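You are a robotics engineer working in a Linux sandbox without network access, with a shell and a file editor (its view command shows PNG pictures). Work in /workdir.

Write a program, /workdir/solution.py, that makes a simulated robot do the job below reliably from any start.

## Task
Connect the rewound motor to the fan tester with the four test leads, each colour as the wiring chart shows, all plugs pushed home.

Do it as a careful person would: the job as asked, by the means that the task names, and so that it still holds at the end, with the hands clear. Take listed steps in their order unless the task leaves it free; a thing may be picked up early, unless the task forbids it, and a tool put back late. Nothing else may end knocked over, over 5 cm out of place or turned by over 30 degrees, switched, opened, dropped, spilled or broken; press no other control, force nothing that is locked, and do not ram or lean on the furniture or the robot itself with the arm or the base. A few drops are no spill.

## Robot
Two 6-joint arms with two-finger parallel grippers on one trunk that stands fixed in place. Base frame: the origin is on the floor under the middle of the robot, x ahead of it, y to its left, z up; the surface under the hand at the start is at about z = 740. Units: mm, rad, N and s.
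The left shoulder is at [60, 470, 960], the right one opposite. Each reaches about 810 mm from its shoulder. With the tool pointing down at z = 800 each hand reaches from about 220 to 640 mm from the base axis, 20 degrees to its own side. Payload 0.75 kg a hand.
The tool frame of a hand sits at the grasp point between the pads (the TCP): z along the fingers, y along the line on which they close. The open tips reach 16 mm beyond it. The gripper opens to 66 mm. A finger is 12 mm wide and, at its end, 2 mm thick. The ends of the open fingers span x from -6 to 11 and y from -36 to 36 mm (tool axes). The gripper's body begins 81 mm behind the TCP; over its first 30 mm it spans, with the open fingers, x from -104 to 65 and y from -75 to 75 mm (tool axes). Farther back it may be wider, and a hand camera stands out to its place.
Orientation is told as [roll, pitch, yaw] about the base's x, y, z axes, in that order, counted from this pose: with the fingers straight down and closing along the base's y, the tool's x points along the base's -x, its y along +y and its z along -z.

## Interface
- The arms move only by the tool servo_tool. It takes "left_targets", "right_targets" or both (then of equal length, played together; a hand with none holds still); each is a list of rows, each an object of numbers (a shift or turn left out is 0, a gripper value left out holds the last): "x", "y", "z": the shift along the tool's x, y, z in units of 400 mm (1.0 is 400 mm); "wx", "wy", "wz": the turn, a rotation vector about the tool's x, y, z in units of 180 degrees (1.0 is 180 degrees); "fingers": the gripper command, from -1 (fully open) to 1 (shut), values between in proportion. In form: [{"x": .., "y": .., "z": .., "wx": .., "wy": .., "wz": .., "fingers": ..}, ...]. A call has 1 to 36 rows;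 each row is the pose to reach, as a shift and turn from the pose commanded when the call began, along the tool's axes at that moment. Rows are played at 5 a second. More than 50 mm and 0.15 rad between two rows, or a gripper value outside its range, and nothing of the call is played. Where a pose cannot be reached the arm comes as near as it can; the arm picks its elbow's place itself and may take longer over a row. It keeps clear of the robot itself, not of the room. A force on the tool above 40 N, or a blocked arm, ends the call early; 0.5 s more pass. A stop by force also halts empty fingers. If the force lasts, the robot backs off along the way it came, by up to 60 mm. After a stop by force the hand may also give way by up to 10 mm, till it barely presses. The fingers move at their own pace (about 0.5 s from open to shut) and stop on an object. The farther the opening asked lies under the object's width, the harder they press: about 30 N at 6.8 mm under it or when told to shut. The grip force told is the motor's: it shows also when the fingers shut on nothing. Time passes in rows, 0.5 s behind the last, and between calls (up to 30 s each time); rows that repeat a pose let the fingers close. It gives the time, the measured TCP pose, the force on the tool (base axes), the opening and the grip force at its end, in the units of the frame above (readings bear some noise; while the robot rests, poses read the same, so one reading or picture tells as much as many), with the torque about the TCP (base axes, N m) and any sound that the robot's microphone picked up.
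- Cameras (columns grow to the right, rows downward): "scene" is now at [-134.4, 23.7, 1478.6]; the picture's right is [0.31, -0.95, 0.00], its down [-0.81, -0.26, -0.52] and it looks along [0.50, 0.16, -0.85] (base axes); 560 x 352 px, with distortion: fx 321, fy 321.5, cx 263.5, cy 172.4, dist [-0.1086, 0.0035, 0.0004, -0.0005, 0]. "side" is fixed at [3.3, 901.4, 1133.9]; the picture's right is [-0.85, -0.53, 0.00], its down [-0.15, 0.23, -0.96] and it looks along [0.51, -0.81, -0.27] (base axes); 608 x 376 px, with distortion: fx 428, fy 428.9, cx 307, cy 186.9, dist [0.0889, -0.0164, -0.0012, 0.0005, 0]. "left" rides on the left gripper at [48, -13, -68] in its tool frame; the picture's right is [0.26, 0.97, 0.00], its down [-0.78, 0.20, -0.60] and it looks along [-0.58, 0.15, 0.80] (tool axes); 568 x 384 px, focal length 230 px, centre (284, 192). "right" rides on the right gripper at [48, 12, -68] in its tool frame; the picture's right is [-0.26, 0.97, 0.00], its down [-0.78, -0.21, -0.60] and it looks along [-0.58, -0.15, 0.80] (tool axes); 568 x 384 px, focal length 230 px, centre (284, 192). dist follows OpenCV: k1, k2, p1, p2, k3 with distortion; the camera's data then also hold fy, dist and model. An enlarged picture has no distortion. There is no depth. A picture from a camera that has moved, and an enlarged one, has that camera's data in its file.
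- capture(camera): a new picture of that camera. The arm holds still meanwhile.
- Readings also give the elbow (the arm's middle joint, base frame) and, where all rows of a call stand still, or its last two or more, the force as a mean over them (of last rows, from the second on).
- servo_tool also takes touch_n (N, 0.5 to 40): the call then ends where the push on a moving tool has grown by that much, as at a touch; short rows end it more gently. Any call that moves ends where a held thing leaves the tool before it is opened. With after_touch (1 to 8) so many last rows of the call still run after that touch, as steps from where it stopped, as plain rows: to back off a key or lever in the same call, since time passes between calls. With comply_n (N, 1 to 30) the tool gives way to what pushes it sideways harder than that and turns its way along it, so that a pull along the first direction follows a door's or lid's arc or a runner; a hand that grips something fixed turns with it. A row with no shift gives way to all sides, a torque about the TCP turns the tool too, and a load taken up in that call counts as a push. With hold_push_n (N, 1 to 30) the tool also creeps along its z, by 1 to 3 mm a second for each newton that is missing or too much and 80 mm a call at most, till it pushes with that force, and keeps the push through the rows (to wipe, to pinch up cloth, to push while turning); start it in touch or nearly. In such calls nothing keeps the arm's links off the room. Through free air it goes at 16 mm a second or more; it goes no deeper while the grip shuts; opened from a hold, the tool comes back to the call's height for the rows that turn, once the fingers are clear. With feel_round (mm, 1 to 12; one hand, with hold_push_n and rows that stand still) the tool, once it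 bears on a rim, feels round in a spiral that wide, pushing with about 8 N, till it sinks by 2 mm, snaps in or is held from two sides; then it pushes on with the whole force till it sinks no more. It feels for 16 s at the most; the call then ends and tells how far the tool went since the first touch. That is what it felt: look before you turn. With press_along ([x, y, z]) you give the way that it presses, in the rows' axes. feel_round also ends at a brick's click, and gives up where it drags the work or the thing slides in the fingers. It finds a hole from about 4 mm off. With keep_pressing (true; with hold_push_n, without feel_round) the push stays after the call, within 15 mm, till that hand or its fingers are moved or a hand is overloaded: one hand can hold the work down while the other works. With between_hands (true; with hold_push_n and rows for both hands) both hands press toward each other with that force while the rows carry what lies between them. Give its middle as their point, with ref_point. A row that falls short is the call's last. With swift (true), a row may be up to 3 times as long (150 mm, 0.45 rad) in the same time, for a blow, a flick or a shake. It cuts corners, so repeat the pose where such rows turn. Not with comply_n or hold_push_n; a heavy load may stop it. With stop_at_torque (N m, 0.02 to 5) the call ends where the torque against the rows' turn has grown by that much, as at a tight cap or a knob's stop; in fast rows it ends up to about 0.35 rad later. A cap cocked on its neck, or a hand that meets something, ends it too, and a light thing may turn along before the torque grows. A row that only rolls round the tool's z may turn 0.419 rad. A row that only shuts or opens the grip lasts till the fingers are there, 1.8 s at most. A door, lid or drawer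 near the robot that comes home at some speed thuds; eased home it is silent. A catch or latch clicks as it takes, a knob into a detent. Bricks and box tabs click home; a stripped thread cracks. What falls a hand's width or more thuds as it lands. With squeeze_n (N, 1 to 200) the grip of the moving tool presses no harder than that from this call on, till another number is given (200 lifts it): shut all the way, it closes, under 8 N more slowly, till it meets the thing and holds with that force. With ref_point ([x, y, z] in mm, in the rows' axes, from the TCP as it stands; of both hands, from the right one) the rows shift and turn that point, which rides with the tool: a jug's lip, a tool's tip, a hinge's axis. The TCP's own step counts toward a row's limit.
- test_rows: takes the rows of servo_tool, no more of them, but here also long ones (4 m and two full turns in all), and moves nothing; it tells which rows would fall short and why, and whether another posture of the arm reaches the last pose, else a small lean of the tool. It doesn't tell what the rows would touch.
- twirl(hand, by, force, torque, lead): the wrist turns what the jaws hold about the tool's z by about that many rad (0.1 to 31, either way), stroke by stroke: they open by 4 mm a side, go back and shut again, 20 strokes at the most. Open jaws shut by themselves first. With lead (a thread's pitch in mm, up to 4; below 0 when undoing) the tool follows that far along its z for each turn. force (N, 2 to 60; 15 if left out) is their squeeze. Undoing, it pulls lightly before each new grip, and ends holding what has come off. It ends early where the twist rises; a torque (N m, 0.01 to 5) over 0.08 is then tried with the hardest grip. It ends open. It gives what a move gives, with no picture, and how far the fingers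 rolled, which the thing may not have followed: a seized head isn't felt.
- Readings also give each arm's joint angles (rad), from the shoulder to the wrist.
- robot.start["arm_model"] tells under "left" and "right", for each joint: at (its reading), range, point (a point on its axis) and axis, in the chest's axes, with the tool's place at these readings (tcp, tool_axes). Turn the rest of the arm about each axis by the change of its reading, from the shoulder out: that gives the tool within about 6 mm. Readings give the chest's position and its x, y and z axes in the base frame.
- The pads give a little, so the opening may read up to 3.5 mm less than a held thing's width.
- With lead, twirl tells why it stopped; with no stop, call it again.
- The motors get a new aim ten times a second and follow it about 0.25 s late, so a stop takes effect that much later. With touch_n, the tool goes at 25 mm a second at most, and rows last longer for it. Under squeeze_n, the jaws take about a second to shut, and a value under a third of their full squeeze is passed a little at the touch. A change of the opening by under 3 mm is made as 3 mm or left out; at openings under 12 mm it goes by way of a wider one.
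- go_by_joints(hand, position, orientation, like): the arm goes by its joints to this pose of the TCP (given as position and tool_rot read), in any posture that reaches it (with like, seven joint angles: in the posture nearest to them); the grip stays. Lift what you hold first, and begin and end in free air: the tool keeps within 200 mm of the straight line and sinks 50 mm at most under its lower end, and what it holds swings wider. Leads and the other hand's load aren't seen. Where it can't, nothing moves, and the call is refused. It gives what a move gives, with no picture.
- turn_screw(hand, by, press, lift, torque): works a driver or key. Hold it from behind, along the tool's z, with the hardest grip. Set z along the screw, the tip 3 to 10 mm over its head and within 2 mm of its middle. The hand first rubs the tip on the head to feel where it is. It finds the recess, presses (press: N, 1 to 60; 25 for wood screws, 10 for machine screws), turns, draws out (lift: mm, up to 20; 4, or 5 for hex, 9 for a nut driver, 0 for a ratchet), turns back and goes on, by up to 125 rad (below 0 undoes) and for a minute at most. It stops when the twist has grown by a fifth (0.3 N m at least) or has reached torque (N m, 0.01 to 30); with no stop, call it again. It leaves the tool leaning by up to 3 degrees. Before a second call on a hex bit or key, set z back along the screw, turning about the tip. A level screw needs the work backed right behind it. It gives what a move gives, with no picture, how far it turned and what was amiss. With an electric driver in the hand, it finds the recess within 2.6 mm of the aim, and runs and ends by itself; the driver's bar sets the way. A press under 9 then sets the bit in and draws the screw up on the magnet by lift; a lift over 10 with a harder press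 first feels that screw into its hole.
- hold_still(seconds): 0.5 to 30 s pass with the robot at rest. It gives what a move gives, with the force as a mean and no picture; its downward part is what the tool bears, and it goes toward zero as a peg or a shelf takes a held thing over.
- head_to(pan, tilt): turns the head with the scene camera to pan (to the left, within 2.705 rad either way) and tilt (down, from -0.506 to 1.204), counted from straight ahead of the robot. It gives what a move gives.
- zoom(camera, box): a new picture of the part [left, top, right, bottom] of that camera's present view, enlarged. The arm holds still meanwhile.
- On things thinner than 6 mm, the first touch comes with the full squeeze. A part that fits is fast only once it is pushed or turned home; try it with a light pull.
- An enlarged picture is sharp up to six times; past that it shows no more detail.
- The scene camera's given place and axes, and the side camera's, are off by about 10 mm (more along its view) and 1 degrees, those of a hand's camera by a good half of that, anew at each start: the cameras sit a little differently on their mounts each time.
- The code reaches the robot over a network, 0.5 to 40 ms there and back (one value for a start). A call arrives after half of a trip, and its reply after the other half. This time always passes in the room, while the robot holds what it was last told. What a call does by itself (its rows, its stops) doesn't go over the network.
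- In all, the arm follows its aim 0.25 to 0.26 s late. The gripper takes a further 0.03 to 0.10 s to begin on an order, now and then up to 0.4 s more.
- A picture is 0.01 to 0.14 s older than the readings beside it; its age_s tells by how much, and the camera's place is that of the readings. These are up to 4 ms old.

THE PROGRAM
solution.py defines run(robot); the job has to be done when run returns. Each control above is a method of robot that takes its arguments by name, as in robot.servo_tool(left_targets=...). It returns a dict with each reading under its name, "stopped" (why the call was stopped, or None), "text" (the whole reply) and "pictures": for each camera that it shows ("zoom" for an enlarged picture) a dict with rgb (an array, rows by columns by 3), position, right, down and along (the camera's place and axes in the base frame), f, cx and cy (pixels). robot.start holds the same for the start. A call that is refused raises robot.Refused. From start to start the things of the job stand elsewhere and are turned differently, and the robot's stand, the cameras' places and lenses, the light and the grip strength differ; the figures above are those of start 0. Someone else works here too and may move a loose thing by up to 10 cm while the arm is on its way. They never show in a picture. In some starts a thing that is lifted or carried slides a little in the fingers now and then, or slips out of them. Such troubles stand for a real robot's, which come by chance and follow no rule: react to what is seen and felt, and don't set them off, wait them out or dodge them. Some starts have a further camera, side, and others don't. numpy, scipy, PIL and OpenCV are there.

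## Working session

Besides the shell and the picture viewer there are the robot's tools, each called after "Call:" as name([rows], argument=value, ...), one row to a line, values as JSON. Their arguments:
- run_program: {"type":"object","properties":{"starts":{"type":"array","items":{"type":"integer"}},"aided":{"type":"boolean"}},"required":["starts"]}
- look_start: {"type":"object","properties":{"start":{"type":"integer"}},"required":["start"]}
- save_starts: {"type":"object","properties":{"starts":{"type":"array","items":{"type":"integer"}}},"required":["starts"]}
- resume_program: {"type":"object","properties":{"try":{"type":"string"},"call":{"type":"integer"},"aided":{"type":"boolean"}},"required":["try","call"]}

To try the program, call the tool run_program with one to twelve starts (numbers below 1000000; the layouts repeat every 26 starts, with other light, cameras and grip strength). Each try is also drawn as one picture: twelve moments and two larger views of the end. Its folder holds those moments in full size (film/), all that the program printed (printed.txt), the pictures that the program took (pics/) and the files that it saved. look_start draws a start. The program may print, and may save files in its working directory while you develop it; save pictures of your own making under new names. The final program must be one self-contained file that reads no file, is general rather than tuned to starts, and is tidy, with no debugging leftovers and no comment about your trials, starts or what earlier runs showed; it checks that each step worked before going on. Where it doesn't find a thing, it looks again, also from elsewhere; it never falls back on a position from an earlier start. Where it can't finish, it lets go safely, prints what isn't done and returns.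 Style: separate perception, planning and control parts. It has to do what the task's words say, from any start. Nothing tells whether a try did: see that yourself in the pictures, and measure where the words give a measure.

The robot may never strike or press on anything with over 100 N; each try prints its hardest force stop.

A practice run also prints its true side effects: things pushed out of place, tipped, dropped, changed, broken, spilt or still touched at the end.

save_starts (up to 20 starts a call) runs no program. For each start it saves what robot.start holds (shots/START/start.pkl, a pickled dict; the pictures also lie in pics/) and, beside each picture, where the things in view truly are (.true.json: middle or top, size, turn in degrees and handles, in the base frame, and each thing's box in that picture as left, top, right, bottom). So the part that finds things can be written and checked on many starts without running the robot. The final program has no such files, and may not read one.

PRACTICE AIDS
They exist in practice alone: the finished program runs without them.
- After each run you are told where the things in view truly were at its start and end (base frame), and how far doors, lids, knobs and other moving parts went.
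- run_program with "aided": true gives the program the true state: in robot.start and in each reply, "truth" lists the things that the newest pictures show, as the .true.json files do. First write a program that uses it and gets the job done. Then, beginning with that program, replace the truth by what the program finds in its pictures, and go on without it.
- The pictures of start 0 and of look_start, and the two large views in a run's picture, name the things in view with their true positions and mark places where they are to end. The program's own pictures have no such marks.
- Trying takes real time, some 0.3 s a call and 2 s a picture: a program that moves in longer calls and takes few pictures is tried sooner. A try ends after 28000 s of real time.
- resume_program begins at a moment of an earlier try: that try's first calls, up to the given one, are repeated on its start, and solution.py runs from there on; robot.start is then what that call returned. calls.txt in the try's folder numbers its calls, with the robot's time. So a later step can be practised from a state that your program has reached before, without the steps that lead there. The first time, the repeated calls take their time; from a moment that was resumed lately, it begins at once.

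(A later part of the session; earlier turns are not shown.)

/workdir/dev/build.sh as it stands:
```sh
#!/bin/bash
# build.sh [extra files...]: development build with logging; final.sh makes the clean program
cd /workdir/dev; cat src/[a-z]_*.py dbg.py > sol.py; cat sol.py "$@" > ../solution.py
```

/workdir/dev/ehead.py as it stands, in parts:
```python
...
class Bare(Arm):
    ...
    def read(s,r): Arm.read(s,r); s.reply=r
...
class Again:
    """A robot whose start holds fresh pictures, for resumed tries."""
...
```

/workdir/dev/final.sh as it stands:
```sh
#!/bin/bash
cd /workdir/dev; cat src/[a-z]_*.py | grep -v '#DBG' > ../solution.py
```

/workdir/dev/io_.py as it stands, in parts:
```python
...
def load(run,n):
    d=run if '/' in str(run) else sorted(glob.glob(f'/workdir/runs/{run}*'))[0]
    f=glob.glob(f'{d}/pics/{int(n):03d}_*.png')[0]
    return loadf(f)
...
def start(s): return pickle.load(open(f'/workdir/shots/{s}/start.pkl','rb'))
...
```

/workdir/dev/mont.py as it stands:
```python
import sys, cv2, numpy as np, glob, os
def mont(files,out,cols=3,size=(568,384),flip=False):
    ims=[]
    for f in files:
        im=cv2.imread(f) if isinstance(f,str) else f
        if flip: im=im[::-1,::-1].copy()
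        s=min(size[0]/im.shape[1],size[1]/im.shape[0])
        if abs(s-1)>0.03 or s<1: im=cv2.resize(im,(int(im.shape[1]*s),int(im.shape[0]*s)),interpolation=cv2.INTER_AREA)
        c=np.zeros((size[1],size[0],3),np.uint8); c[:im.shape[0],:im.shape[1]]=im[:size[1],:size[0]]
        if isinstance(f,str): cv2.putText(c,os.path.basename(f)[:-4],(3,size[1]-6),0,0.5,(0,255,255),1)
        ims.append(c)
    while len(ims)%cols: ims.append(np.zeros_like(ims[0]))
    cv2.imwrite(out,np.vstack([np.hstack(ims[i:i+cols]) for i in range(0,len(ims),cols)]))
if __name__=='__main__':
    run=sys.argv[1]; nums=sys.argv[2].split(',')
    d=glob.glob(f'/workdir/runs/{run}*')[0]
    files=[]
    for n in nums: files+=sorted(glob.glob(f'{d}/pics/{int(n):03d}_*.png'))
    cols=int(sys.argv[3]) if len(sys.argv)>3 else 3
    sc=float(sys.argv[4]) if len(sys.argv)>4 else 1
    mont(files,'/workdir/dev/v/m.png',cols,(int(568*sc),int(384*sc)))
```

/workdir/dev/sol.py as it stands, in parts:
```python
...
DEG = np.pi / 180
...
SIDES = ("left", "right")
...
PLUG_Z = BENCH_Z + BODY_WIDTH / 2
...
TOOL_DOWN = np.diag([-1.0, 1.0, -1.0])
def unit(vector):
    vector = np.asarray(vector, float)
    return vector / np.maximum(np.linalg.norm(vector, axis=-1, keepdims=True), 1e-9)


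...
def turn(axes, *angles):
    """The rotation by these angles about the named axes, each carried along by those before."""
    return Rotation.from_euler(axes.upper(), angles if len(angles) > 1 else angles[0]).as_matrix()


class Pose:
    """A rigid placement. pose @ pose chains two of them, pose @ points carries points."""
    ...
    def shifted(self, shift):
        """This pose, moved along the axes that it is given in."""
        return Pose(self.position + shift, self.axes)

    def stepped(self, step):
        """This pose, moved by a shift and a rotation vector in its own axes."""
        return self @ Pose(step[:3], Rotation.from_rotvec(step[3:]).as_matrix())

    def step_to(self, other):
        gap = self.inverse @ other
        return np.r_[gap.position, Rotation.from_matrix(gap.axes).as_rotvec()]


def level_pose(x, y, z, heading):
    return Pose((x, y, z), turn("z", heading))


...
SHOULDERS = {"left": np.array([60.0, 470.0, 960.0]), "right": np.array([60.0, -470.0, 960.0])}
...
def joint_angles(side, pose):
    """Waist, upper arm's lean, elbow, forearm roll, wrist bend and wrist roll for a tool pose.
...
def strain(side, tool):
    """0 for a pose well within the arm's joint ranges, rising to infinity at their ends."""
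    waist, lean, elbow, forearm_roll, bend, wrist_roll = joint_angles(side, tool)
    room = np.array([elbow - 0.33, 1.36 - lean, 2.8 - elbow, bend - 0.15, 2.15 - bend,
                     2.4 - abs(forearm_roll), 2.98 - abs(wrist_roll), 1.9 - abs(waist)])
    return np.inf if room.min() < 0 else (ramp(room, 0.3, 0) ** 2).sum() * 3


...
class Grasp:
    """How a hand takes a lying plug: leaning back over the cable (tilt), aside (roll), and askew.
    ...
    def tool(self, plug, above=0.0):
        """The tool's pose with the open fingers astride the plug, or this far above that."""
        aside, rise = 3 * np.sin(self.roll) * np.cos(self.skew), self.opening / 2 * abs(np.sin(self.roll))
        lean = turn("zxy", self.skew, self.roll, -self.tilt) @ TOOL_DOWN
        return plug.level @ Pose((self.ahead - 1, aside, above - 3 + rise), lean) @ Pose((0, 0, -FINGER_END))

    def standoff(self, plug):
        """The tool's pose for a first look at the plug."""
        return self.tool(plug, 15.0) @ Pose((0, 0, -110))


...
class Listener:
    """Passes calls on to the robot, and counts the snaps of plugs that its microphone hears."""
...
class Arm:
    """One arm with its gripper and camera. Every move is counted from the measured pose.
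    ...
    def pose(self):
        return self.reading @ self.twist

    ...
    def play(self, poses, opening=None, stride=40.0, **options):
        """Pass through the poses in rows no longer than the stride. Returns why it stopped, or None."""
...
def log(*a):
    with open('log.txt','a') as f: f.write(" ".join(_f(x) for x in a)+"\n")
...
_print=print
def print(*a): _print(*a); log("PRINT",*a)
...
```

View /workdir/dev/v/m.png

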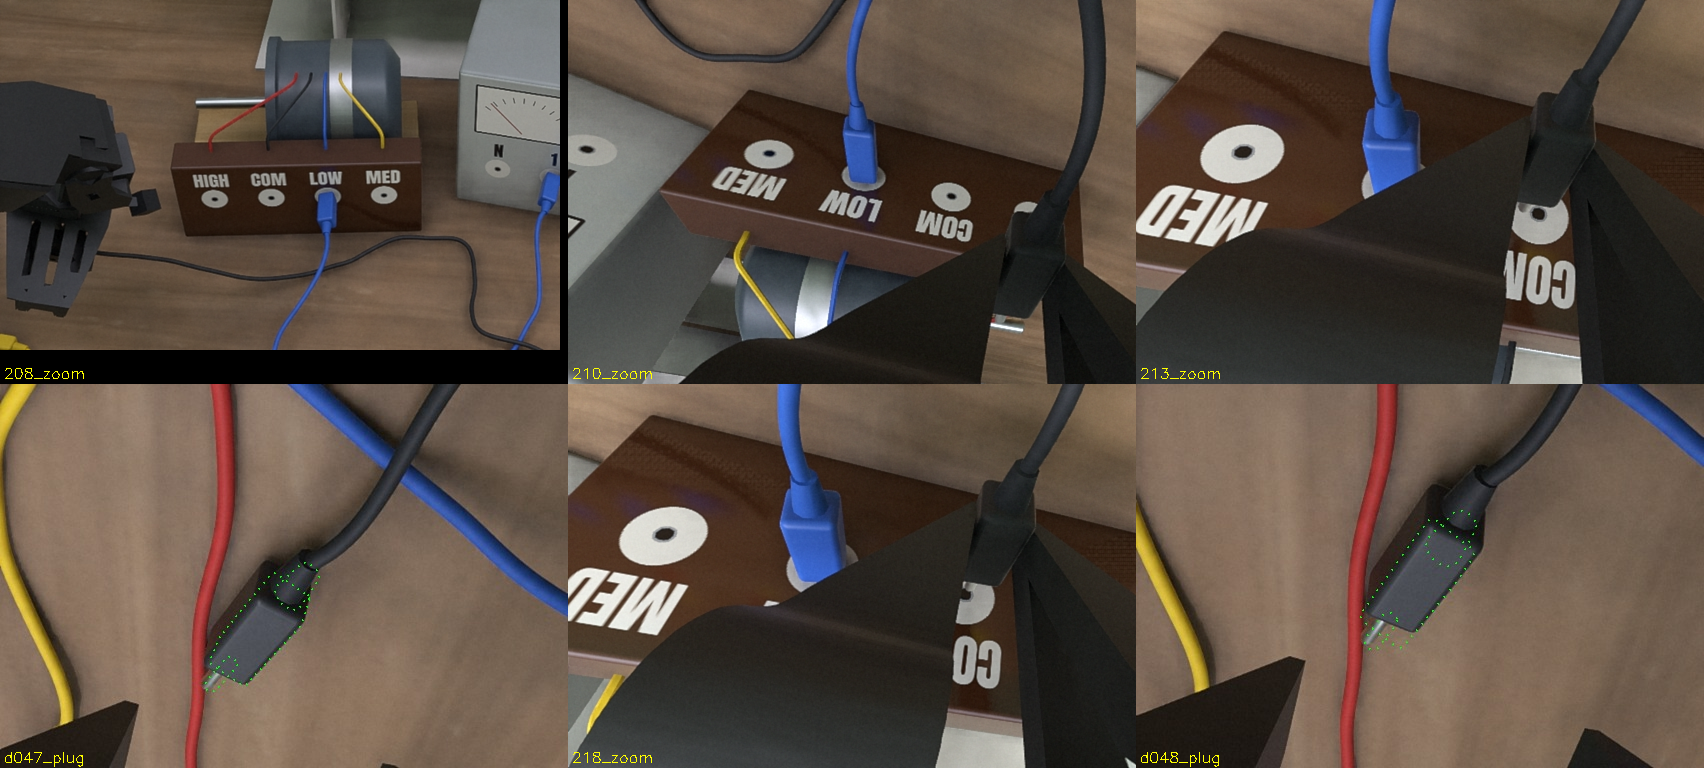

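View /workdir/runs/045_start3/film/07_353s.png

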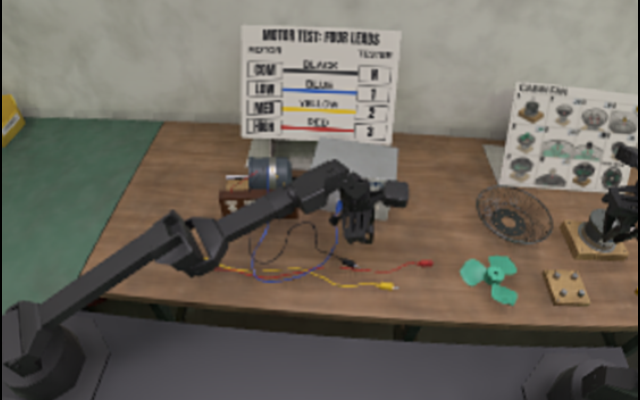

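```bash
cd /workdir/runs/045_start3; ls; sed -n 1,12p log.txt | cut -c1-200; grep -n "" calls.txt | sed -n 1,3p; ls pics | grep json | sed -n 1,3p
```

```text
calls.txt
d001_plug.jpg
d002_plug.jpg
d003_plug.jpg
d004_plug.jpg
d005_plug.jpg
d006_plug.jpg
d007_plug.jpg
d008_plug.jpg
d009_held.jpg
d010_high.jpg
d011_held.jpg
d012_near.jpg
d013_wide.jpg
d014_held.jpg
d015_near.jpg
d016_wide.jpg
d017_plug.jpg
d018_plug.jpg
d019_plug.jpg
d020_plug.jpg
d021_held.jpg
d022_high.jpg
d023_held.jpg
d024_near.jpg
d025_wide.jpg
d026_held.jpg
d027_near.jpg
d028_wide.jpg
d029_held.jpg
d030_near.jpg
d031_wide.jpg
d032_held.jpg
d033_near.jpg
d034_wide.jpg
d035_plug.jpg
d036_plug.jpg
d037_plug.jpg
d038_plug.jpg
d039_held.jpg
d040_high.jpg
d041_held.jpg
d042_near.jpg
d043_wide.jpg
d044_held.jpg
d045_near.jpg
d046_wide.jpg
d047_plug.jpg
d048_plug.jpg
d049_plug.jpg
d050_plug.jpg
d051_plug.jpg
d052_plug.jpg
d053_plug.jpg
d054_plug.jpg
d055_plug.jpg
d056_plug.jpg
d057_plug.jpg
d058_plug.jpg
d059_held.jpg
d060_high.jpg
d061_held.jpg
d062_near.jpg
d063_wide.jpg
d064_held.jpg
d065_near.jpg
d066_wide.jpg
d067_plug.jpg
d068_plug.jpg
d069_plug.jpg
d070_plug.jpg
d071_held.jpg
d072_high.jpg
d073_held.jpg
d074_near.jpg
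d075_wide.jpg
d076_held.jpg
d077_near.jpg
d078_wide.jpg
d079_held.jpg
d080_near.jpg
d081_wide.jpg
d082_plug.jpg
d083_plug.jpg
d084_plug.jpg
d085_plug.jpg
d086_held.jpg
d087_high.jpg
d088_held.jpg
d089_near.jpg
d090_wide.jpg
d091_held.jpg
d092_near.jpg
d093_wide.jpg
d094_plug.jpg
d095_plug.jpg
d096_plug.jpg
d097_plug.jpg
d098_held.jpg
d099_high.jpg
d100_held.jpg
d101_near.jpg
d102_wide.jpg
d103_held.jpg
d104_near.jpg
d105_wide.jpg
d106_held.jpg
d107_near.jpg
d108_wide.jpg
d109_plug.jpg
d110_plug.jpg
d111_plug.jpg
d112_plug.jpg
d113_plug.jpg
d114_plug.jpg
d115_plug.jpg
d116_plug.jpg
d117_plug.jpg
d118_plug.jpg
d119_held.jpg
d120_high.jpg
d121_held.jpg
d122_near.jpg
d123_wide.jpg
d124_held.jpg
d125_near.jpg
d126_wide.jpg
film
film.png
log.txt
pics
printed.txt
solution.py
calibrate left 0.97
calibrate right 0.93
panel motor 1.00 [522.1 165.4 788.5] 6.35
panel tester 0.99 [556.8 -60.2 788.5] -8.33
chart {'motor': {'black': 1, 'blue': 2, 'yellow': 3, 'red': 0}, 'tester': {'black': 0, 'blue': 1, 'yellow': 2, 'red': 3}}
track motor 0 0.99 [0. 0. 0.][ 0.  0. -0.]
track tester 0 0.99 [0. 0. 0.][ 0.  0. -0.]
lying black ((1.26 [430. 413.] 98.50) (1.23 [508.5 -91.5] -91.00) (0.87 [ 568. -425.] -175.00) (0.83 [248.5 453. ] 91.00) (0.83 [ 375.  -335.5] -177.50) (0.82 [474.  152.5] 103.00))
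lying blue ((1.27 [ 454.5 -158. ] -96.00) (1.24 [505.5 350. ] 81.50))
lying yellow ((1.30 [390. 382.] 79.00) (1.30 [ 345.  -149.5] -98.50))
lying red ((1.30 [358. 278.] 88.50) (1.29 [ 414. -250.] -81.50))
CHOICE black tester 0.00 (right 15.00 -35.00 165.00 28.00 True) call 19
1:1 6.0 s servo_tool
2:2 6.0 s capture
3:3 10.1 s servo_tool
000_left.json
000_right.json
000_scene.json
```

```bash
cd /workdir/dev; cat > t23.py <<'E'
from sol import *
import sol,re,glob
for p,h,g in (((402.5,-64),-115,Grasp('left',30*DEG,5*DEG,15*DEG)),((410.5,-115),-110.6,Grasp('left',30*DEG,5*DEG,15*DEG)),((416,-123),-112.9,Grasp('left',35*DEG,0,15*DEG))):
    pl=level_pose(*p,PLUG_Z,h*DEG)
    for t in (g.standoff(pl),g.tool(pl,55),g.tool(pl)): print(p,joint_angles('left',t),strain('left',t), np.linalg.norm(t.position-200*t.axes[:,2]-SHOULDERS['left']).round())
rows=[]
for f in glob.glob('/workdir/runs/04[025]*/log.txt'):
    cur=None
    for l in open(f):
        n=[float(x) for x in re.findall(r'-?\d+\.?\d*',l)]
        if l.startswith('CHOICE'): cur=dict(side='left' if 'left' in l else 'right',tilt=n[1] if len(n)>2 else 0,ref=[],f=f.split('/')[3])
        if l.startswith('sight') and len(n)>=5 and cur: cur['off']=np.array(n[1:3])
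        if l.startswith('refit') and cur: cur['ref'].append(np.array(n[:4]))
        if l.startswith('astride') and cur and 'off' in cur:
            head=cur['ref'][0][:2]-cur['off']
            rows.append((cur['side'],cur['tilt'],head,cur['ref'][0][3],cur['off'],cur['ref'][-1][:2]-head,cur['f'])); cur=None
rows.sort(key=lambda r:-np.linalg.norm(r[4]))
for r in rows[:22]: print(*r)
print(np.percentile([np.linalg.norm(r[5]) for r in rows],(50,90,100)))
for s in SIDES: print(s,np.mean([r[4] for r in rows if r[0]==s],0),np.mean([r[5] for r in rows if r[0]==s],0))
E
python3 t23.py
```

```text
(402.5, -64) [-0.8  0.9  1.1 -0.5  0.8  1.2] 0.0 513.0
(402.5, -64) [-0.9  1.1  0.9 -0.5  0.8  1.1] 0.023442277660186715 548.0
(402.5, -64) [-0.9  1.2  0.9 -0.5  0.7  1.2] 0.5419088211485723 548.0
(410.5, -115) [-0.9  1.   0.9 -0.4  0.9  1. ] 0.0 548.0
(410.5, -115) [-0.9  1.3  0.5 -0.3  0.9  0.9] 2.3776374322986955 588.0
(410.5, -115) [-0.9  1.4  0.5 -0.4  0.9  0.9] inf 588.0
(416, -123) [-0.8  1.1  0.8 -0.6  1.   1.1] 0.007584774760670665 562.0
(416, -123) [-0.9  1.4  0.3 -0.5  1.1  1. ] inf 600.0
(416, -123) [-0.9  1.5  0.2 -0.5  1.   1. ] inf 601.0
left 30.0 [332.8  45.2] 176.4 [-38.5 -47. ] [-28.6 -29.2] 045_start3
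right 15.0 [ 285.4 -211.9] -89.7 [-49.5  29.5] [  1.5 -13.4] 042_start8
right 30.0 [ 395.4 -113.8] -89.8 [ 34. -43.] [ 23.4 -30.9] 042_start8
right 30.0 [ 341.6 -175.8] -102.6 [  7.5 -52. ] [  7.5 -35.6] 042_start8
left 20.0 [389.8 194. ] 90.9 [29. 41.] [19.4 32.3] 042_start5
left 25.0 [306.3 230.8] 109.8 [17.5 46.5] [-7.5 47.6] 042_start5
left 20.0 [323.  362.8] 86.6 [24.5 42.5] [15.  35.8] 042_start5
left 20.0 [367.9 199. ] 107.4 [22.  43.5] [14.  25.6] 042_start5
left 20.0 [312.  238.3] 108.8 [13.5 44.5] [-6.1 42.7] 042_start5
left 20.0 [330.5 249.5] 91.0 [29. 36.] [23.3 22.2] 045_start12
left 20.0 [406.2 274.5] 94.8 [18.5 41. ] [16.3 32.1] 042_start5
left 20.0 [371.7 348. ] 93.5 [40.5 15.5] [16.7 27.2] 042_start4
left 25.0 [371.5 381.9] 88.1 [42.5  6. ] [17.8 21. ] 042_start4
right 25.0 [ 252.  -206.4] -89.0 [  8.5 -42. ] [ -2.8 -32.8] 042_start8
left 20.0 [353.8 463.1] 80.8 [37.  21.5] [28.5  8.7] 042_start4
left 25.0 [368.8 352.2] 94.5 [41.  10.5] [15.6 24.2] 042_start4
left 20.0 [369.8 386.3] 93.7 [39. 10.] [26.8 13.9] 042_start4
left 20.0 [436.7 330.9] 93.2 [40.   3.5] [23.7 -6.1] 042_start4
left 25.0 [363.6  26.3] 44.6 [ 36.5 -16. ] [ 14.7 -16.8] 042_start4
left 15.0 [265.6 302.4] 91.9 [26.  27.5] [21.2 19.3] 045_start12
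right 35.0 [ 450.6 -140.4] -92.3 [ 17.5 -33.5] [ 10.7 -23.1] 040_start3
left 20.0 [392.1 425.4] 92.9 [37.   6.5] [24.5 -4.9] 042_start4
[18.2 32.  48.2]
left [1.8 3.2] [-0.   1.8]
right [  6.8 -12.6] [  5.5 -10.6]
```

```bash
cd /workdir/dev; cat >> t23.py <<'E'
print()
import collections
D=collections.defaultdict(list)
for s,t,head,h,off,fin,f in rows:
    R=turn('z',h*DEG)[:2,:2]; r=unit(head-SHOULDERS[s][:2])
    D[f,s].append(np.r_[fin@R,fin@r])
for k in sorted(D): print(k,len(D[k]),np.mean(D[k],0),np.std(D[k],0))
A=np.concatenate(list(D.values())); print(np.percentile(A,(0,5,50,95,100),axis=0))
E
python3 t23.py | tail -34
```

```text
('040_start0', 'left') 7 [ 3.7 -1.4 -7.7] [16.9 15.8  6.2]
('040_start0', 'right') 2 [ 17.6 -24.7 -30.3] [7.1 1.3 3.6]
('040_start3', 'left') 6 [ 4.6  8.8 -1. ] [11.8  3.7 14.8]
('040_start3', 'right') 5 [11.7  8.5 -0.6] [14.4  4.7  9.2]
('042_start3', 'left') 1 [  0.6  10.4 -10. ] [0. 0. 0.]
('042_start3', 'right') 11 [16.6  4.4  9.7] [13.9  5.4  5.7]
('042_start4', 'left') 11 [  9.6 -18.2  15.4] [12.7  7.5  9.6]
('042_start4', 'right') 2 [4.8 3.8 0.8] [2.9 4.1 6.6]
('042_start5', 'left') 7 [ 31.1 -14.4 -12.8] [12.2  5.  14.9]
('042_start5', 'right') 4 [-3.5  2.3  3.8] [0.8 1.1 1.1]
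('042_start6', 'left') 5 [-0.4  0.8  4.7] [11.5  2.3  8.1]
('042_start6', 'right') 4 [ 19.3   0.2 -10.2] [1.9 7.8 4.5]
('042_start7', 'left') 5 [-0.1  2.5 -7.3] [4.5 8.4 4.8]
('042_start7', 'right') 4 [ 22.   -5.2 -17.8] [4.7 6.6 3.3]
('042_start8', 'left') 5 [14.3  9.3 -9.7] [3.3 4.  9.7]
('042_start8', 'right') 4 [ 27.6   9.1 -16.1] [ 8.2 10.6  8.8]
('045_start10', 'left') 6 [ 5.6 -1.9  7.5] [5.2 8.6 5.1]
('045_start10', 'right') 3 [12.2 10.8  3.6] [4.2 4.7 8.3]
('045_start11', 'left') 5 [-8.8  2.6  2.3] [13.7  5.2  5.9]
('045_start11', 'right') 3 [ 22.1  -9.1 -22.9] [1.1 1.  1.5]
('045_start12', 'left') 4 [ 18.  -23.1   9.1] [5.1 1.3 4.9]
('045_start12', 'right') 5 [ 1.4 14.  13.6] [11.3  4.7  2.2]
('045_start3', 'left') 5 [ 6.6 16.  -7.5] [10.2  7.8  8.7]
('045_start3', 'right') 6 [ 5.8  4.3 -0.9] [10.9  4.4  6.2]
('045_start7', 'left') 4 [-1.6  7.  -5.6] [5.6 3.6 5.7]
('045_start7', 'right') 6 [ 21.2  -3.6 -13.9] [6.9 5.4 7.9]
('045_start9', 'left') 4 [ 2.4 -2.1 -0.3] [4.6 3.9 6.2]
('045_start9', 'right') 5 [13.2 -2.7 -8.8] [5.1 3.6 5.4]
[[-19.6 -27.6 -38.5]
 [-13.9 -23.3 -23.2]
 [ 12.1   1.7  -2.9]
 [ 31.1  16.2  19.5]
 [ 47.3  30.9  31.4]]
```

```bash
cd /workdir/runs/045_start3; sed -n 540,600p log.txt | grep -v "edge\|land" | cut -c1-170; cd /workdir/dev; python3 - <<'E'
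import pickle
s=pickle.load(open('/workdir/shots/0/start.pkl','rb'))
m=s['arm_model']['left']
print([j['range'] for j in (m['joints'] if 'joints' in m else m)] if not isinstance(m,dict) or 'joints' in m else m.keys())
E
```

```text
  slack [10.3  1.4 -1.4] [12.  14.3 -6.9]
track motor 0 0.97 [0. 0. 0.][ 0.  0. -0.]
track tester 0 0.97 [0. 0. 0.][ 0.  0. -0.]
lying black ((1.29 [310.5 -17. ] -170.00) (0.87 [ 561.5 -427. ] -170.00) (0.84 [ 389.5 -332.5] 9.50) (0.83 [248.5 456. ] 86.00))
CHOICE black tester 0.00 (left 30.00 5.00 15.00 0.00 False) call 476
sight ((1.30 [-35.5 -55.5   0. ] 0.00) (0.83 [-65.    5.5   0. ] 96.00) (0.78 [-84. -40.   0.] 84.00))
refit [284.1 -65.7 752.8] [-169.7   36.4    1.5] 0.82 94
      d109_plug
direction -1.00 8.82 1.00
cover 0.00
refit [270.6 -55.8 752.9] [-160.    12.4   -1.6] 0.25 26
      d110_plug
direction -1.00 0.00 1.00
TROUBLE the black plug lies the other way round call 482
PRINT Setback: the black plug lies the other way round.
track motor 0 0.97 [0. 0. 0.][ 0.  0. -0.]
track tester 0 0.97 [0. 0. 0.][ 0.  0. -0.]
lying black ((1.29 [310.5 -17. ] -170.00) (0.87 [ 567. -426.] -175.00) (0.85 [ 387.  -332.5] 14.00) (0.83 [247.5 456.5] 84.00))
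CHOICE black tester 0.00 (left 35.00 5.00 15.00 0.00 False) call 489
sight ((1.29 [-41.5 -61.    0. ] 0.00) (0.75 [-85. -80.   0.] 98.00) (0.71 [ 77.5 -32.    0. ] 172.50))
TROUBLE the black plug is not where it was seen call 492
PRINT Setback: the black plug is not where it was seen.
track motor 0 0.97 [0. 0. 0.][ 0.  0. -0.]
track tester 0 0.97 [0. 0. 0.][ 0.  0. -0.]
lying black ((1.29 [310.5 -17. ] -170.00) (0.90 [ 560.5 -427. ] -170.00) (0.84 [248.5 451.5] 86.50) (0.83 [ 375.  -335.5] -177.50))
CHOICE black tester 0.00 (right 0.00 0.00 0.00 0 True) call 498
sight ((1.30 [  7.5 -10.    0. ] -2.50) (0.87 [-34.5  26.    0. ] 76.50) (0.83 [-34.5 -28.    0. ] -104.00))
refit [317.9 -27.4 740.3] [-171.1    1.9    0.2] 0.94 113
      d111_plug
direction -1.00 6.32 1.00
cover 0.00
refit [307.9 -22.7 737.5] [-169.6    1.7    1. ] 0.95 102
      d112_plug
direction -1.00 6.45 1.00
refit [304.9 -21.4 740.8] [-169.1    3.1    1.5] 1.00 107
      d113_plug
refit [303.1 -20.3 741.9] [-169.1    4.     2.8] 1.00 102
      d114_plug
astride -0.66 0.06 1.65 [ 3.3  3.5 10.5]
soft width 12.50 [ 1.3 -0.6 10.6]
width 12.00 [ 2.1 -0.4 10.8]
lay aside ([310.   30.  746.5] -168.59)
track motor 0 0.97 [0. 0. 0.][ 0.  0. -0.]
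track tester 0 0.97 [0. 0. 0.][ 0.  0. -0.]
lying black ((1.26 [312.5  34.5] 177.50) (0.86 [248.  456.5] 86.50) (0.86 [ 567. -426.] -175.00) (0.82 [ 375.  -335.5] -177.50))
CHOICE black tester 0.00 (left 30.00 5.00 15.00 0.00 False) call 527
sight ((1.30 [-38.5 -47.    0. ] 0.00) (0.75 [-85. -67.   0.] 110.50))
refit [294.3  -1.8 758. ] [176.4   0.7  -2. ] 0.91 83
      d115_plug
direction -1.00 7.55 1.00
cover 0.00
refit [301.8   9.4 750.1] [179.2  10.3   1.5] 1.00 97
      d116_plug
direction -1.00 0.00 0.00
refit [304.   13.9 751.7] [179.6  10.    0.2] 0.96 87
      d117_plug
dict_keys(['at', 'range', 'point', 'axis', 'slides', 'tcp', 'tool_axes'])
```

```bash
cd /workdir/dev; python3 -c "
from mont import mont
d='/workdir/runs/045_start3/'
mont([d+'d%d_plug.jpg'%k for k in (109,110,111,115,116,117)],'v/m.png',3,(454,307))"; python3 - <<'E'
import pickle
s=pickle.load(open('/workdir/shots/0/start.pkl','rb'))
print(s['arm_model']['left']['range'], s['arm_model']['left']['at'])
from sol import *
r=s; a=Pose(r['left_position'],Rotation.from_euler('xyz',r['left_tool_rot']).as_matrix()@TOOL_DOWN); np.set_printoptions(precision=3); print(joint_angles('left',a))
E
```

```text
[[-3.05433, 3.05433], [-1.81514, 1.22173], [0.0, 0.0], [0.03491, 3.10669], [-3.05433, 3.05433], [-1.8326, 2.19911], [-3.05433, 3.05433]] [0.68557, 0.04049, 0.0, 1.41791, 0.00279, 1.69908, 0.68295]
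[-0.685  0.236  1.221 -0.003  1.7   -0.685]
```

View /workdir/dev/v/m.png

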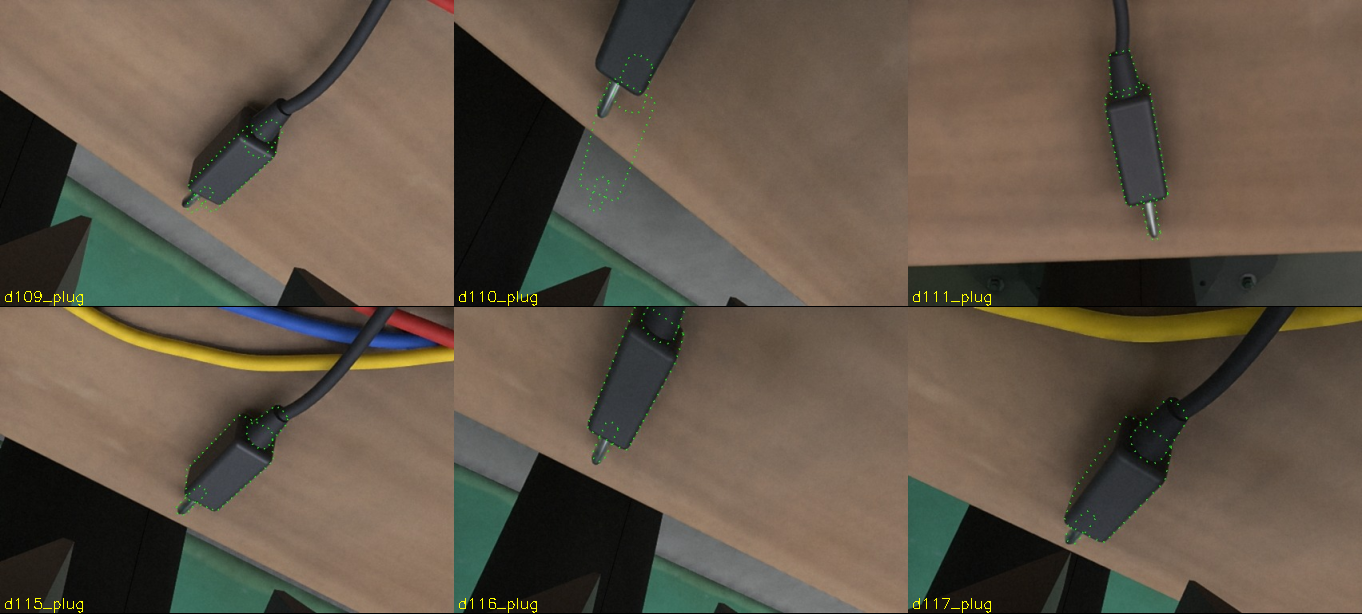

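```bash
cd /workdir/dev; cat > t24.py <<'E'
from sol import *
import re,glob
out=[]
for f in sorted(glob.glob('/workdir/runs/04[025]*/log.txt')):
    g=None
    for l in open(f):
        n=[float(x) for x in re.findall(r'-?\d+\.?\d*',l)]
        if l.startswith('CHOICE') and 'inf' not in l and len(n)>4:
            g=Grasp('left' if 'left' in l else 'right',n[1]*DEG,n[2]*DEG,n[3]*DEG,n[4] if len(n)>5 else 0); first=True
        if l.startswith('refit') and g and first:
            first=False; p=level_pose(*n[:2],PLUG_Z,n[3]*DEG); s=strain(g.side,g.tool(p)); j=joint_angles(g.side,g.tool(p))
            out.append((s,f.split('/')[3],n[:4],j.round(2).tolist()))
out.sort(key=lambda r:-r[0])
for r in out[:10]: print(*r)
print(len(out))
E
python3 t24.py; cat t8.py | head -30
```

```text
inf 040_start3 [513.1, -106.5, 755.5, -88.5] [-0.92, 1.48, 0.33, 0.1, 0.64, 0.42]
inf 042_start4 [384.8, -175.4, 743.8, -87.7] [-1.13, 1.48, 0.31, 0.11, 0.74, 0.44]
inf 045_start10 [315.3, -174.1, 742.4, -95.0] [-1.17, 1.43, 0.36, -0.07, 0.89, 0.56]
inf 045_start3 [416.1, -123.2, 748.5, -112.9] [-0.9, 1.52, 0.24, -0.52, 1.0, 1.01]
inf 045_start3 [410.5, -115.0, 755.2, -110.6] [-0.94, 1.38, 0.48, -0.37, 0.86, 0.94]
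2.8909349134085485 042_start6 [453.4, -98.7, 740.9, -92.4] [-1.01, 1.34, 0.55, 0.23, 0.73, 0.29]
1.853302244525774 042_start4 [400.1, 10.3, 753.4, 44.6] [-1.1, 1.3, 0.63, 0.46, 1.3, -2.04]
1.6789194289635163 045_start3 [284.1, -65.7, 752.8, -169.7] [-0.98, 1.28, 0.68, -0.57, 1.23, 1.95]
1.63371392426286 040_start3 [531.4, -93.2, 755.8, -77.7] [0.89, 1.28, 0.73, -0.74, 1.1, 2.14]
1.296135448382701 045_start9 [308.7, -130.8, 747.3, 23.4] [0.81, 0.65, 2.04, 1.75, 0.25, -1.47]
145
import sys
from t4 import *
from sol import _print
def lever(side,face,k):
    return abs((face.inverse@SHOULDERS[side])[1]-SOCKET_Y[k])
for s in range(int(sys.argv[1]),int(sys.argv[2])):
    P,L=layout(s); o=[]
    if len(P)<2: continue
    for p in P.values(): p.plugs=dict(enumerate(COLOURS))
    for n,ks in (('motor',(0,1,2,3)),('tester',(0,1,2,3))):
        for k in ks:
            e=''; B=obstacles(P.values(),(n,k))
            for side in SIDES:
                c,t=min((plan_insertion(side,Grasp(side,t).held,P[n].pose,k,B)[0]+((t-TILTS[0])/(8*DEG))**2,t) for t in TILTS)
                if c<np.inf: e+=f'{side[0]}{lever(side,P[n].pose,k):.0f}/{c:.0f} '
            o.append(f'{n[0]}{k}:{e:16s}')
    _print(f'{s:2d}',*o)
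```

```bash
cd /workdir/dev; cat ehead.py; cat > e15.py <<'E'
def run(robot):
    robot=Listener(robot)
    st=robot.start
    r=robot.capture(camera='left'); st=dict(r); st['pictures']=r['pictures']
    robot.start=st
    arm=Arm(robot,'left')
    g=Grasp('left',30*DEG,5*DEG,15*DEG); goal=g.tool(level_pose(410.5,-115,755.2,-110.6*DEG),55)
    s=arm.pose; d=s.step_to(goal)
    for k in np.arange(1,13)/12:
        why=arm.play([s.stepped(d*k)])
        h=robot.hold_still(seconds=0.5)
        _print(k.round(2),arm.pose.position,arm.force,np.array(h['left_contact_force']),np.round(h['left_joint angles'],2).tolist(),bool(why))
    robot.capture(camera='scene')
    try: robot.capture(camera='side')
    except Setback: pass
    arm.play([arm.pose.shifted((0,8,0))]); _print('back 8',arm.force)
E
./build.sh e15.py
```

```text
def things(r):
    t=r['truth']; return t['things'] if isinstance(t,dict) else t
class Bare(Arm):
    def __init__(s,robot,side):
        s.robot,s.side,s.twist=Listener(robot),side,Pose(); s.read(robot.start)
    def read(s,r): Arm.read(s,r); s.reply=r
class Exp:
    def __init__(s,robot,side,col,head,inst,depth):
        s.robot,s.col,s.inst=robot,col,inst; s.a=a=Bare(robot,side); s.A=turn('z',head*DEG); s.n=s.A[:,0]; s.p0=a.pose; s.d0=depth
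        s.pt=a.pose.inverse@(a.pose@(0,0,13)+29*s.n)
    def off(s): return (s.a.pose@s.pt-s.p0@s.pt)@s.A+(s.d0,0,0)
    def show(s,tag):
        a=s.a; _print(tag,s.off(),Rotation.from_matrix(a.pose.axes@s.p0.axes.T).as_rotvec()@s.A/DEG,'F',np.round(a.force@s.A),a.robot.snaps,(a.reply['stopped'] or '')[30:60])
    def tr(s):
        T=things(s.robot.capture(camera='scene'))+things(s.robot.capture(camera=s.a.side))
        _print({(*t['centre'],t['yaw'] if t['name']==s.inst else t['tilt']) for t in T if t['name']==s.inst or t['name']==s.col+' test plug' and t['centre'][2]>770})
def thrust(push,steps,**opt):
    arm=push.arm; pivot=Pose(push.start@push.point); poses=[]; here=joint_angles(arm.side,arm.reading); rows=[]
    for force,travel in steps:
        place=push.start.shifted(travel*push.direction)
        wrench=force*np.r_[push.direction,np.cross(arm.reading.axes@push.point,push.direction)]
        aim=joint_angles(arm.side,place)+jacobian(arm.side,arm.reading).T@wrench/JOINT_STIFFNESS
        st=arm.reading.step_to(arm_frames(arm.side,here+wrapped(aim-push.aim))[2]); _print('   row',st[:3],st[3:]/DEG)
        rows.append(dict(zip(("x","y","z","wx","wy","wz"),(st/np.repeat((400,np.pi),3)).tolist())))
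    push.aim=aim; r=arm.robot.servo_tool(**{arm.side+'_targets':rows},**opt); arm.read(r); return r['stopped']
class Again:
    """A robot whose start holds fresh pictures, for resumed tries."""
    def __init__(s,robot):
        s.robot=robot; r=dict(robot.hold_still(seconds=0.5)); r['pictures']={c:robot.capture(camera=c)['pictures'][c] for c in ('left','right')}; s.start=r
    def __getattr__(s,n): return getattr(s.robot,n)
def apply2(push,force,travel,swing=(0,0,0),hold=1):
    """force: vector in base axes"""
    arm,pivot=push.arm,Pose(push.start@push.point)
    place=(pivot.stepped(np.r_[travel*push.direction,swing])@pivot.inverse)@push.start
    wrench=np.r_[force,np.cross(arm.reading.axes@push.point,force)]
    aim=joint_angles(arm.side,place)+jacobian(arm.side,arm.reading).T@wrench/JOINT_STIFFNESS
    turns,push.aim=wrapped(aim-push.aim),aim
    return arm.play([arm_frames(arm.side,joint_angles(arm.side,arm.reading)+turns)[2]@arm.twist]*hold)
class Push2(Push):
    FR=np.zeros(6)
    def __init__(s,arm,direction,point):
        Push.__init__(s,arm,direction,point); s.aim=arm.reading; s.joints=joint_angles(arm.side,arm.reading)
        s.lead=s.ways=np.sign(joint_angles(arm.side,arm.reading.shifted(4*direction))-s.joints); s.twist=0
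    def apply(s,force,travel,twist=0):
        arm,pivot=s.arm,Pose(s.start@s.point)
        place=(pivot.stepped(np.r_[travel*s.direction,twist*s.direction])@pivot.inverse)@s.start
        wrench=force*np.r_[s.direction,np.cross(place.axes@s.point,s.direction)]
        joints=joint_angles(arm.side,place)
        if twist!=s.twist: s.ways=np.sign(wrapped(joints-s.joints))
        s.joints,s.twist=joints,twist
        aim=arm_frames(arm.side,joints+jacobian(arm.side,place).T@wrench/JOINT_STIFFNESS+s.FR*(s.ways-s.lead))[2]
        step,s.aim=s.aim.inverse@aim,aim
        return arm.play([arm.reading@step@arm.twist])
```

Call:
resume_program(try="045_start3", call=224)

```text
start 3: the program crashed; ended at 350 s after 1 calls; force stops 1, the hardest at 40 N; side effects: none; picture: runs/046_start3/film.png
truly, at the start (base frame, mm): yellow test lead middle [371.0, 111.0, 743.0]; yellow test plug middle [388.0, 383.0, 746.0], turned -9.0 degrees; yellow test plug middle [345.0, -158.0, 746.0], turned -178.0 degrees; black test lead middle [468.0, 157.0, 743.0]; black test plug middle [428.0, 415.0, 746.0], turned 126.0 degrees; black test plug middle [509.0, -99.0, 746.0], turned -35.0 degrees; red test lead middle [382.0, 8.0, 743.0]; red test plug middle [356.0, 277.0, 746.0], turned -100.0 degrees; red test plug middle [415.0, -260.0, 746.0], turned -32.0 degrees; blue test lead middle [476.0, 91.0, 743.0]; blue test plug middle [503.0, 350.0, 746.0], turned -77.0 degrees; blue test plug middle [456.0, -167.0, 746.0], turned -121.0 degrees; rewound motor middle [596.0, 171.0, 805.0], turned -83.0 degrees; fan tester middle [624.0, -74.0, 815.0], turned -98.0 degrees
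truly, at the end (base frame, mm): yellow test lead middle [366.0, 112.0, 743.0]; yellow test plug middle [388.0, 383.0, 746.0], turned -14.0 degrees; yellow test plug middle [345.0, -158.0, 746.0], turned -136.0 degrees; black test lead middle [449.0, 81.0, 751.0]; black test plug middle [508.0, 184.0, 789.0], turned -90.0 degrees; black test plug middle [401.0, -72.0, 747.0], turned -113.0 degrees; red test lead middle [376.0, 8.0, 743.0]; red test plug middle [356.0, 278.0, 746.0], turned -107.0 degrees; red test plug middle [415.0, -260.0, 746.0], turned -37.0 degrees; blue test lead middle [409.0, 62.0, 759.0]; blue test plug middle [513.0, 138.0, 788.0], turned -82.0 degrees; blue test plug middle [550.0, -41.0, 788.0], turned -98.0 degrees; fan tester middle [624.0, -74.0, 815.0], turned -98.0 degrees; knurled thumb screw middle [342.0, -572.0, 757.0], turned -90.0 degrees; rewound motor middle [596.0, 171.0, 805.0], turned -83.0 degrees; knurled thumb screw middle [388.0, -572.0, 757.0], turned -90.0 degrees
Traceback (most recent call last):
  File "solution.py", line 1979, in run
    arm=Arm(robot,'left')
  File "solution.py", line 1202, in __init__
    self.read(robot.start)
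    ~~~~~~~~~^^^^^^^^^^^^^
  File "solution.py", line 1211, in read
    axes = Rotation.from_euler("xyz", reply[f"{self.side}_tool_rot"]).as_matrix() @ TOOL_DOWN
                                      ~~~~~^^^^^^^^^^^^^^^^^^^^^^^^^
KeyError: 'left_tool_rot'
```

```bash
cd /workdir/dev; python3 - <<'E'
s=open('e15.py').read()
s=s.replace("""    robot=Listener(robot)
    st=robot.start
    r=robot.capture(camera='left'); st=dict(r); st['pictures']=r['pictures']
    robot.start=st
""","""    robot=Listener(Again(robot))
""")
open('e15.py','w').write(s)
E
./build.sh ehead.py e15.py
```

```text
(no output)
```

Call:
resume_program(try="045_start3", call=224)

```text
start 3: the program ran to its end; ended at 374 s after 30 calls; force stops 0; side effects: none; picture: runs/047_start3/film.png
truly, at the start (base frame, mm): yellow test lead middle [371.0, 111.0, 743.0]; yellow test plug middle [388.0, 383.0, 746.0], turned -9.0 degrees; yellow test plug middle [345.0, -158.0, 746.0], turned -178.0 degrees; black test lead middle [468.0, 157.0, 743.0]; black test plug middle [428.0, 415.0, 746.0], turned 126.0 degrees; black test plug middle [509.0, -99.0, 746.0], turned -35.0 degrees; red test lead middle [382.0, 8.0, 743.0]; red test plug middle [356.0, 277.0, 746.0], turned -100.0 degrees; red test plug middle [415.0, -260.0, 746.0], turned -32.0 degrees; blue test lead middle [476.0, 91.0, 743.0]; blue test plug middle [503.0, 350.0, 746.0], turned -77.0 degrees; blue test plug middle [456.0, -167.0, 746.0], turned -121.0 degrees; rewound motor middle [596.0, 171.0, 805.0], turned -83.0 degrees; fan tester middle [624.0, -74.0, 815.0], turned -98.0 degrees
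truly, at the end (base frame, mm): yellow test lead middle [366.0, 112.0, 743.0]; yellow test plug middle [345.0, -158.0, 746.0], turned -136.0 degrees; black test lead middle [449.0, 81.0, 751.0]; black test plug middle [508.0, 184.0, 789.0], turned -90.0 degrees; black test plug middle [401.0, -72.0, 747.0], turned -113.0 degrees; red test lead middle [376.0, 8.0, 743.0]; red test plug middle [356.0, 278.0, 746.0], turned -107.0 degrees; red test plug middle [415.0, -260.0, 746.0], turned -37.0 degrees; blue test lead middle [409.0, 62.0, 759.0]; blue test plug middle [513.0, 138.0, 788.0], turned -82.0 degrees; blue test plug middle [550.0, -41.0, 788.0], turned -98.0 degrees; fan tester middle [624.0, -74.0, 815.0], turned -98.0 degrees; knurled thumb screw middle [342.0, -572.0, 757.0], turned -90.0 degrees; knurled thumb screw middle [388.0, -572.0, 757.0], turned -90.0 degrees; cabin fan rotor middle [387.0, -424.0, 754.0], turned -50.0 degrees; rewound motor middle [596.0, 171.0, 805.0], turned -83.0 degrees
0.08 [407.3  -7.4 864.5] [-7.8  9.   0.6] [-6.4  8.1  0.7] [0.82, 0.73, 0.0, 1.19, 0.44, 0.95, -1.09] False
0.17 [408.6 -17.7 860.9] [-8.6  9.2  0.9] [-8.2  9.   1. ] [0.83, 0.76, 0.0, 1.14, 0.44, 0.95, -1.07] False
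0.25 [407.9 -24.9 855.9] [-7.2  9.5  1.5] [-6.1  8.   1. ] [0.85, 0.78, 0.0, 1.12, 0.44, 0.94, -1.05] False
0.33 [409.7 -35.9 853.4] [-7.3  8.7  0.6] [-4.2  6.8  1.1] [0.86, 0.82, 0.0, 1.07, 0.42, 0.94, -1.03] False
0.42 [407.6 -42.7 849. ] [-8.3 10.6  1.7] [-9.1  9.   0.8] [0.87, 0.84, 0.0, 1.04, 0.42, 0.93, -1.02] False
0.5 [408.9 -53.4 844.8] [-8.5 10.9  2.1] [-8.6 10.6  1.4] [0.88, 0.87, 0.0, 1.0, 0.4, 0.92, -1.0] False
0.58 [410.1 -60.9 841.5] [-9.4 11.4  1.4] [-8.6 11.   1.4] [0.89, 0.9, 0.0, 0.96, 0.4, 0.92, -0.99] False
0.67 [410.  -71.4 838.3] [-9.8 12.3  1.2] [-7.3  9.6  0.2] [0.9, 0.93, 0.0, 0.9, 0.38, 0.94, -0.96] False
0.75 [409.6 -77.8 832.3] [-9.5 11.9  1.3] [-9.1 10.9  1.8] [0.91, 0.96, 0.0, 0.87, 0.38, 0.92, -0.96] False
0.83 [409.9 -89.5 830.8] [-9.8 13.4  1.6] [-10.1  13.8   1.6] [0.92, 1.0, 0.0, 0.8, 0.36, 0.94, -0.92] False
0.92 [411.5 -97.1 826.2] [-10.7  13.3   1. ] [ 5.4 -7.2  1.1] [0.93, 1.05, 0.0, 0.73, 0.35, 0.95, -0.9] False
1.0 [ 410.2 -105.8  822.4] [-10.7  15.1   0.6] [-10.2  13.8   1.6] [0.94, 1.08, 0.0, 0.67, 0.35, 0.96, -0.89] False
back 8 [ 11.9 -18.6  -4.5]
```

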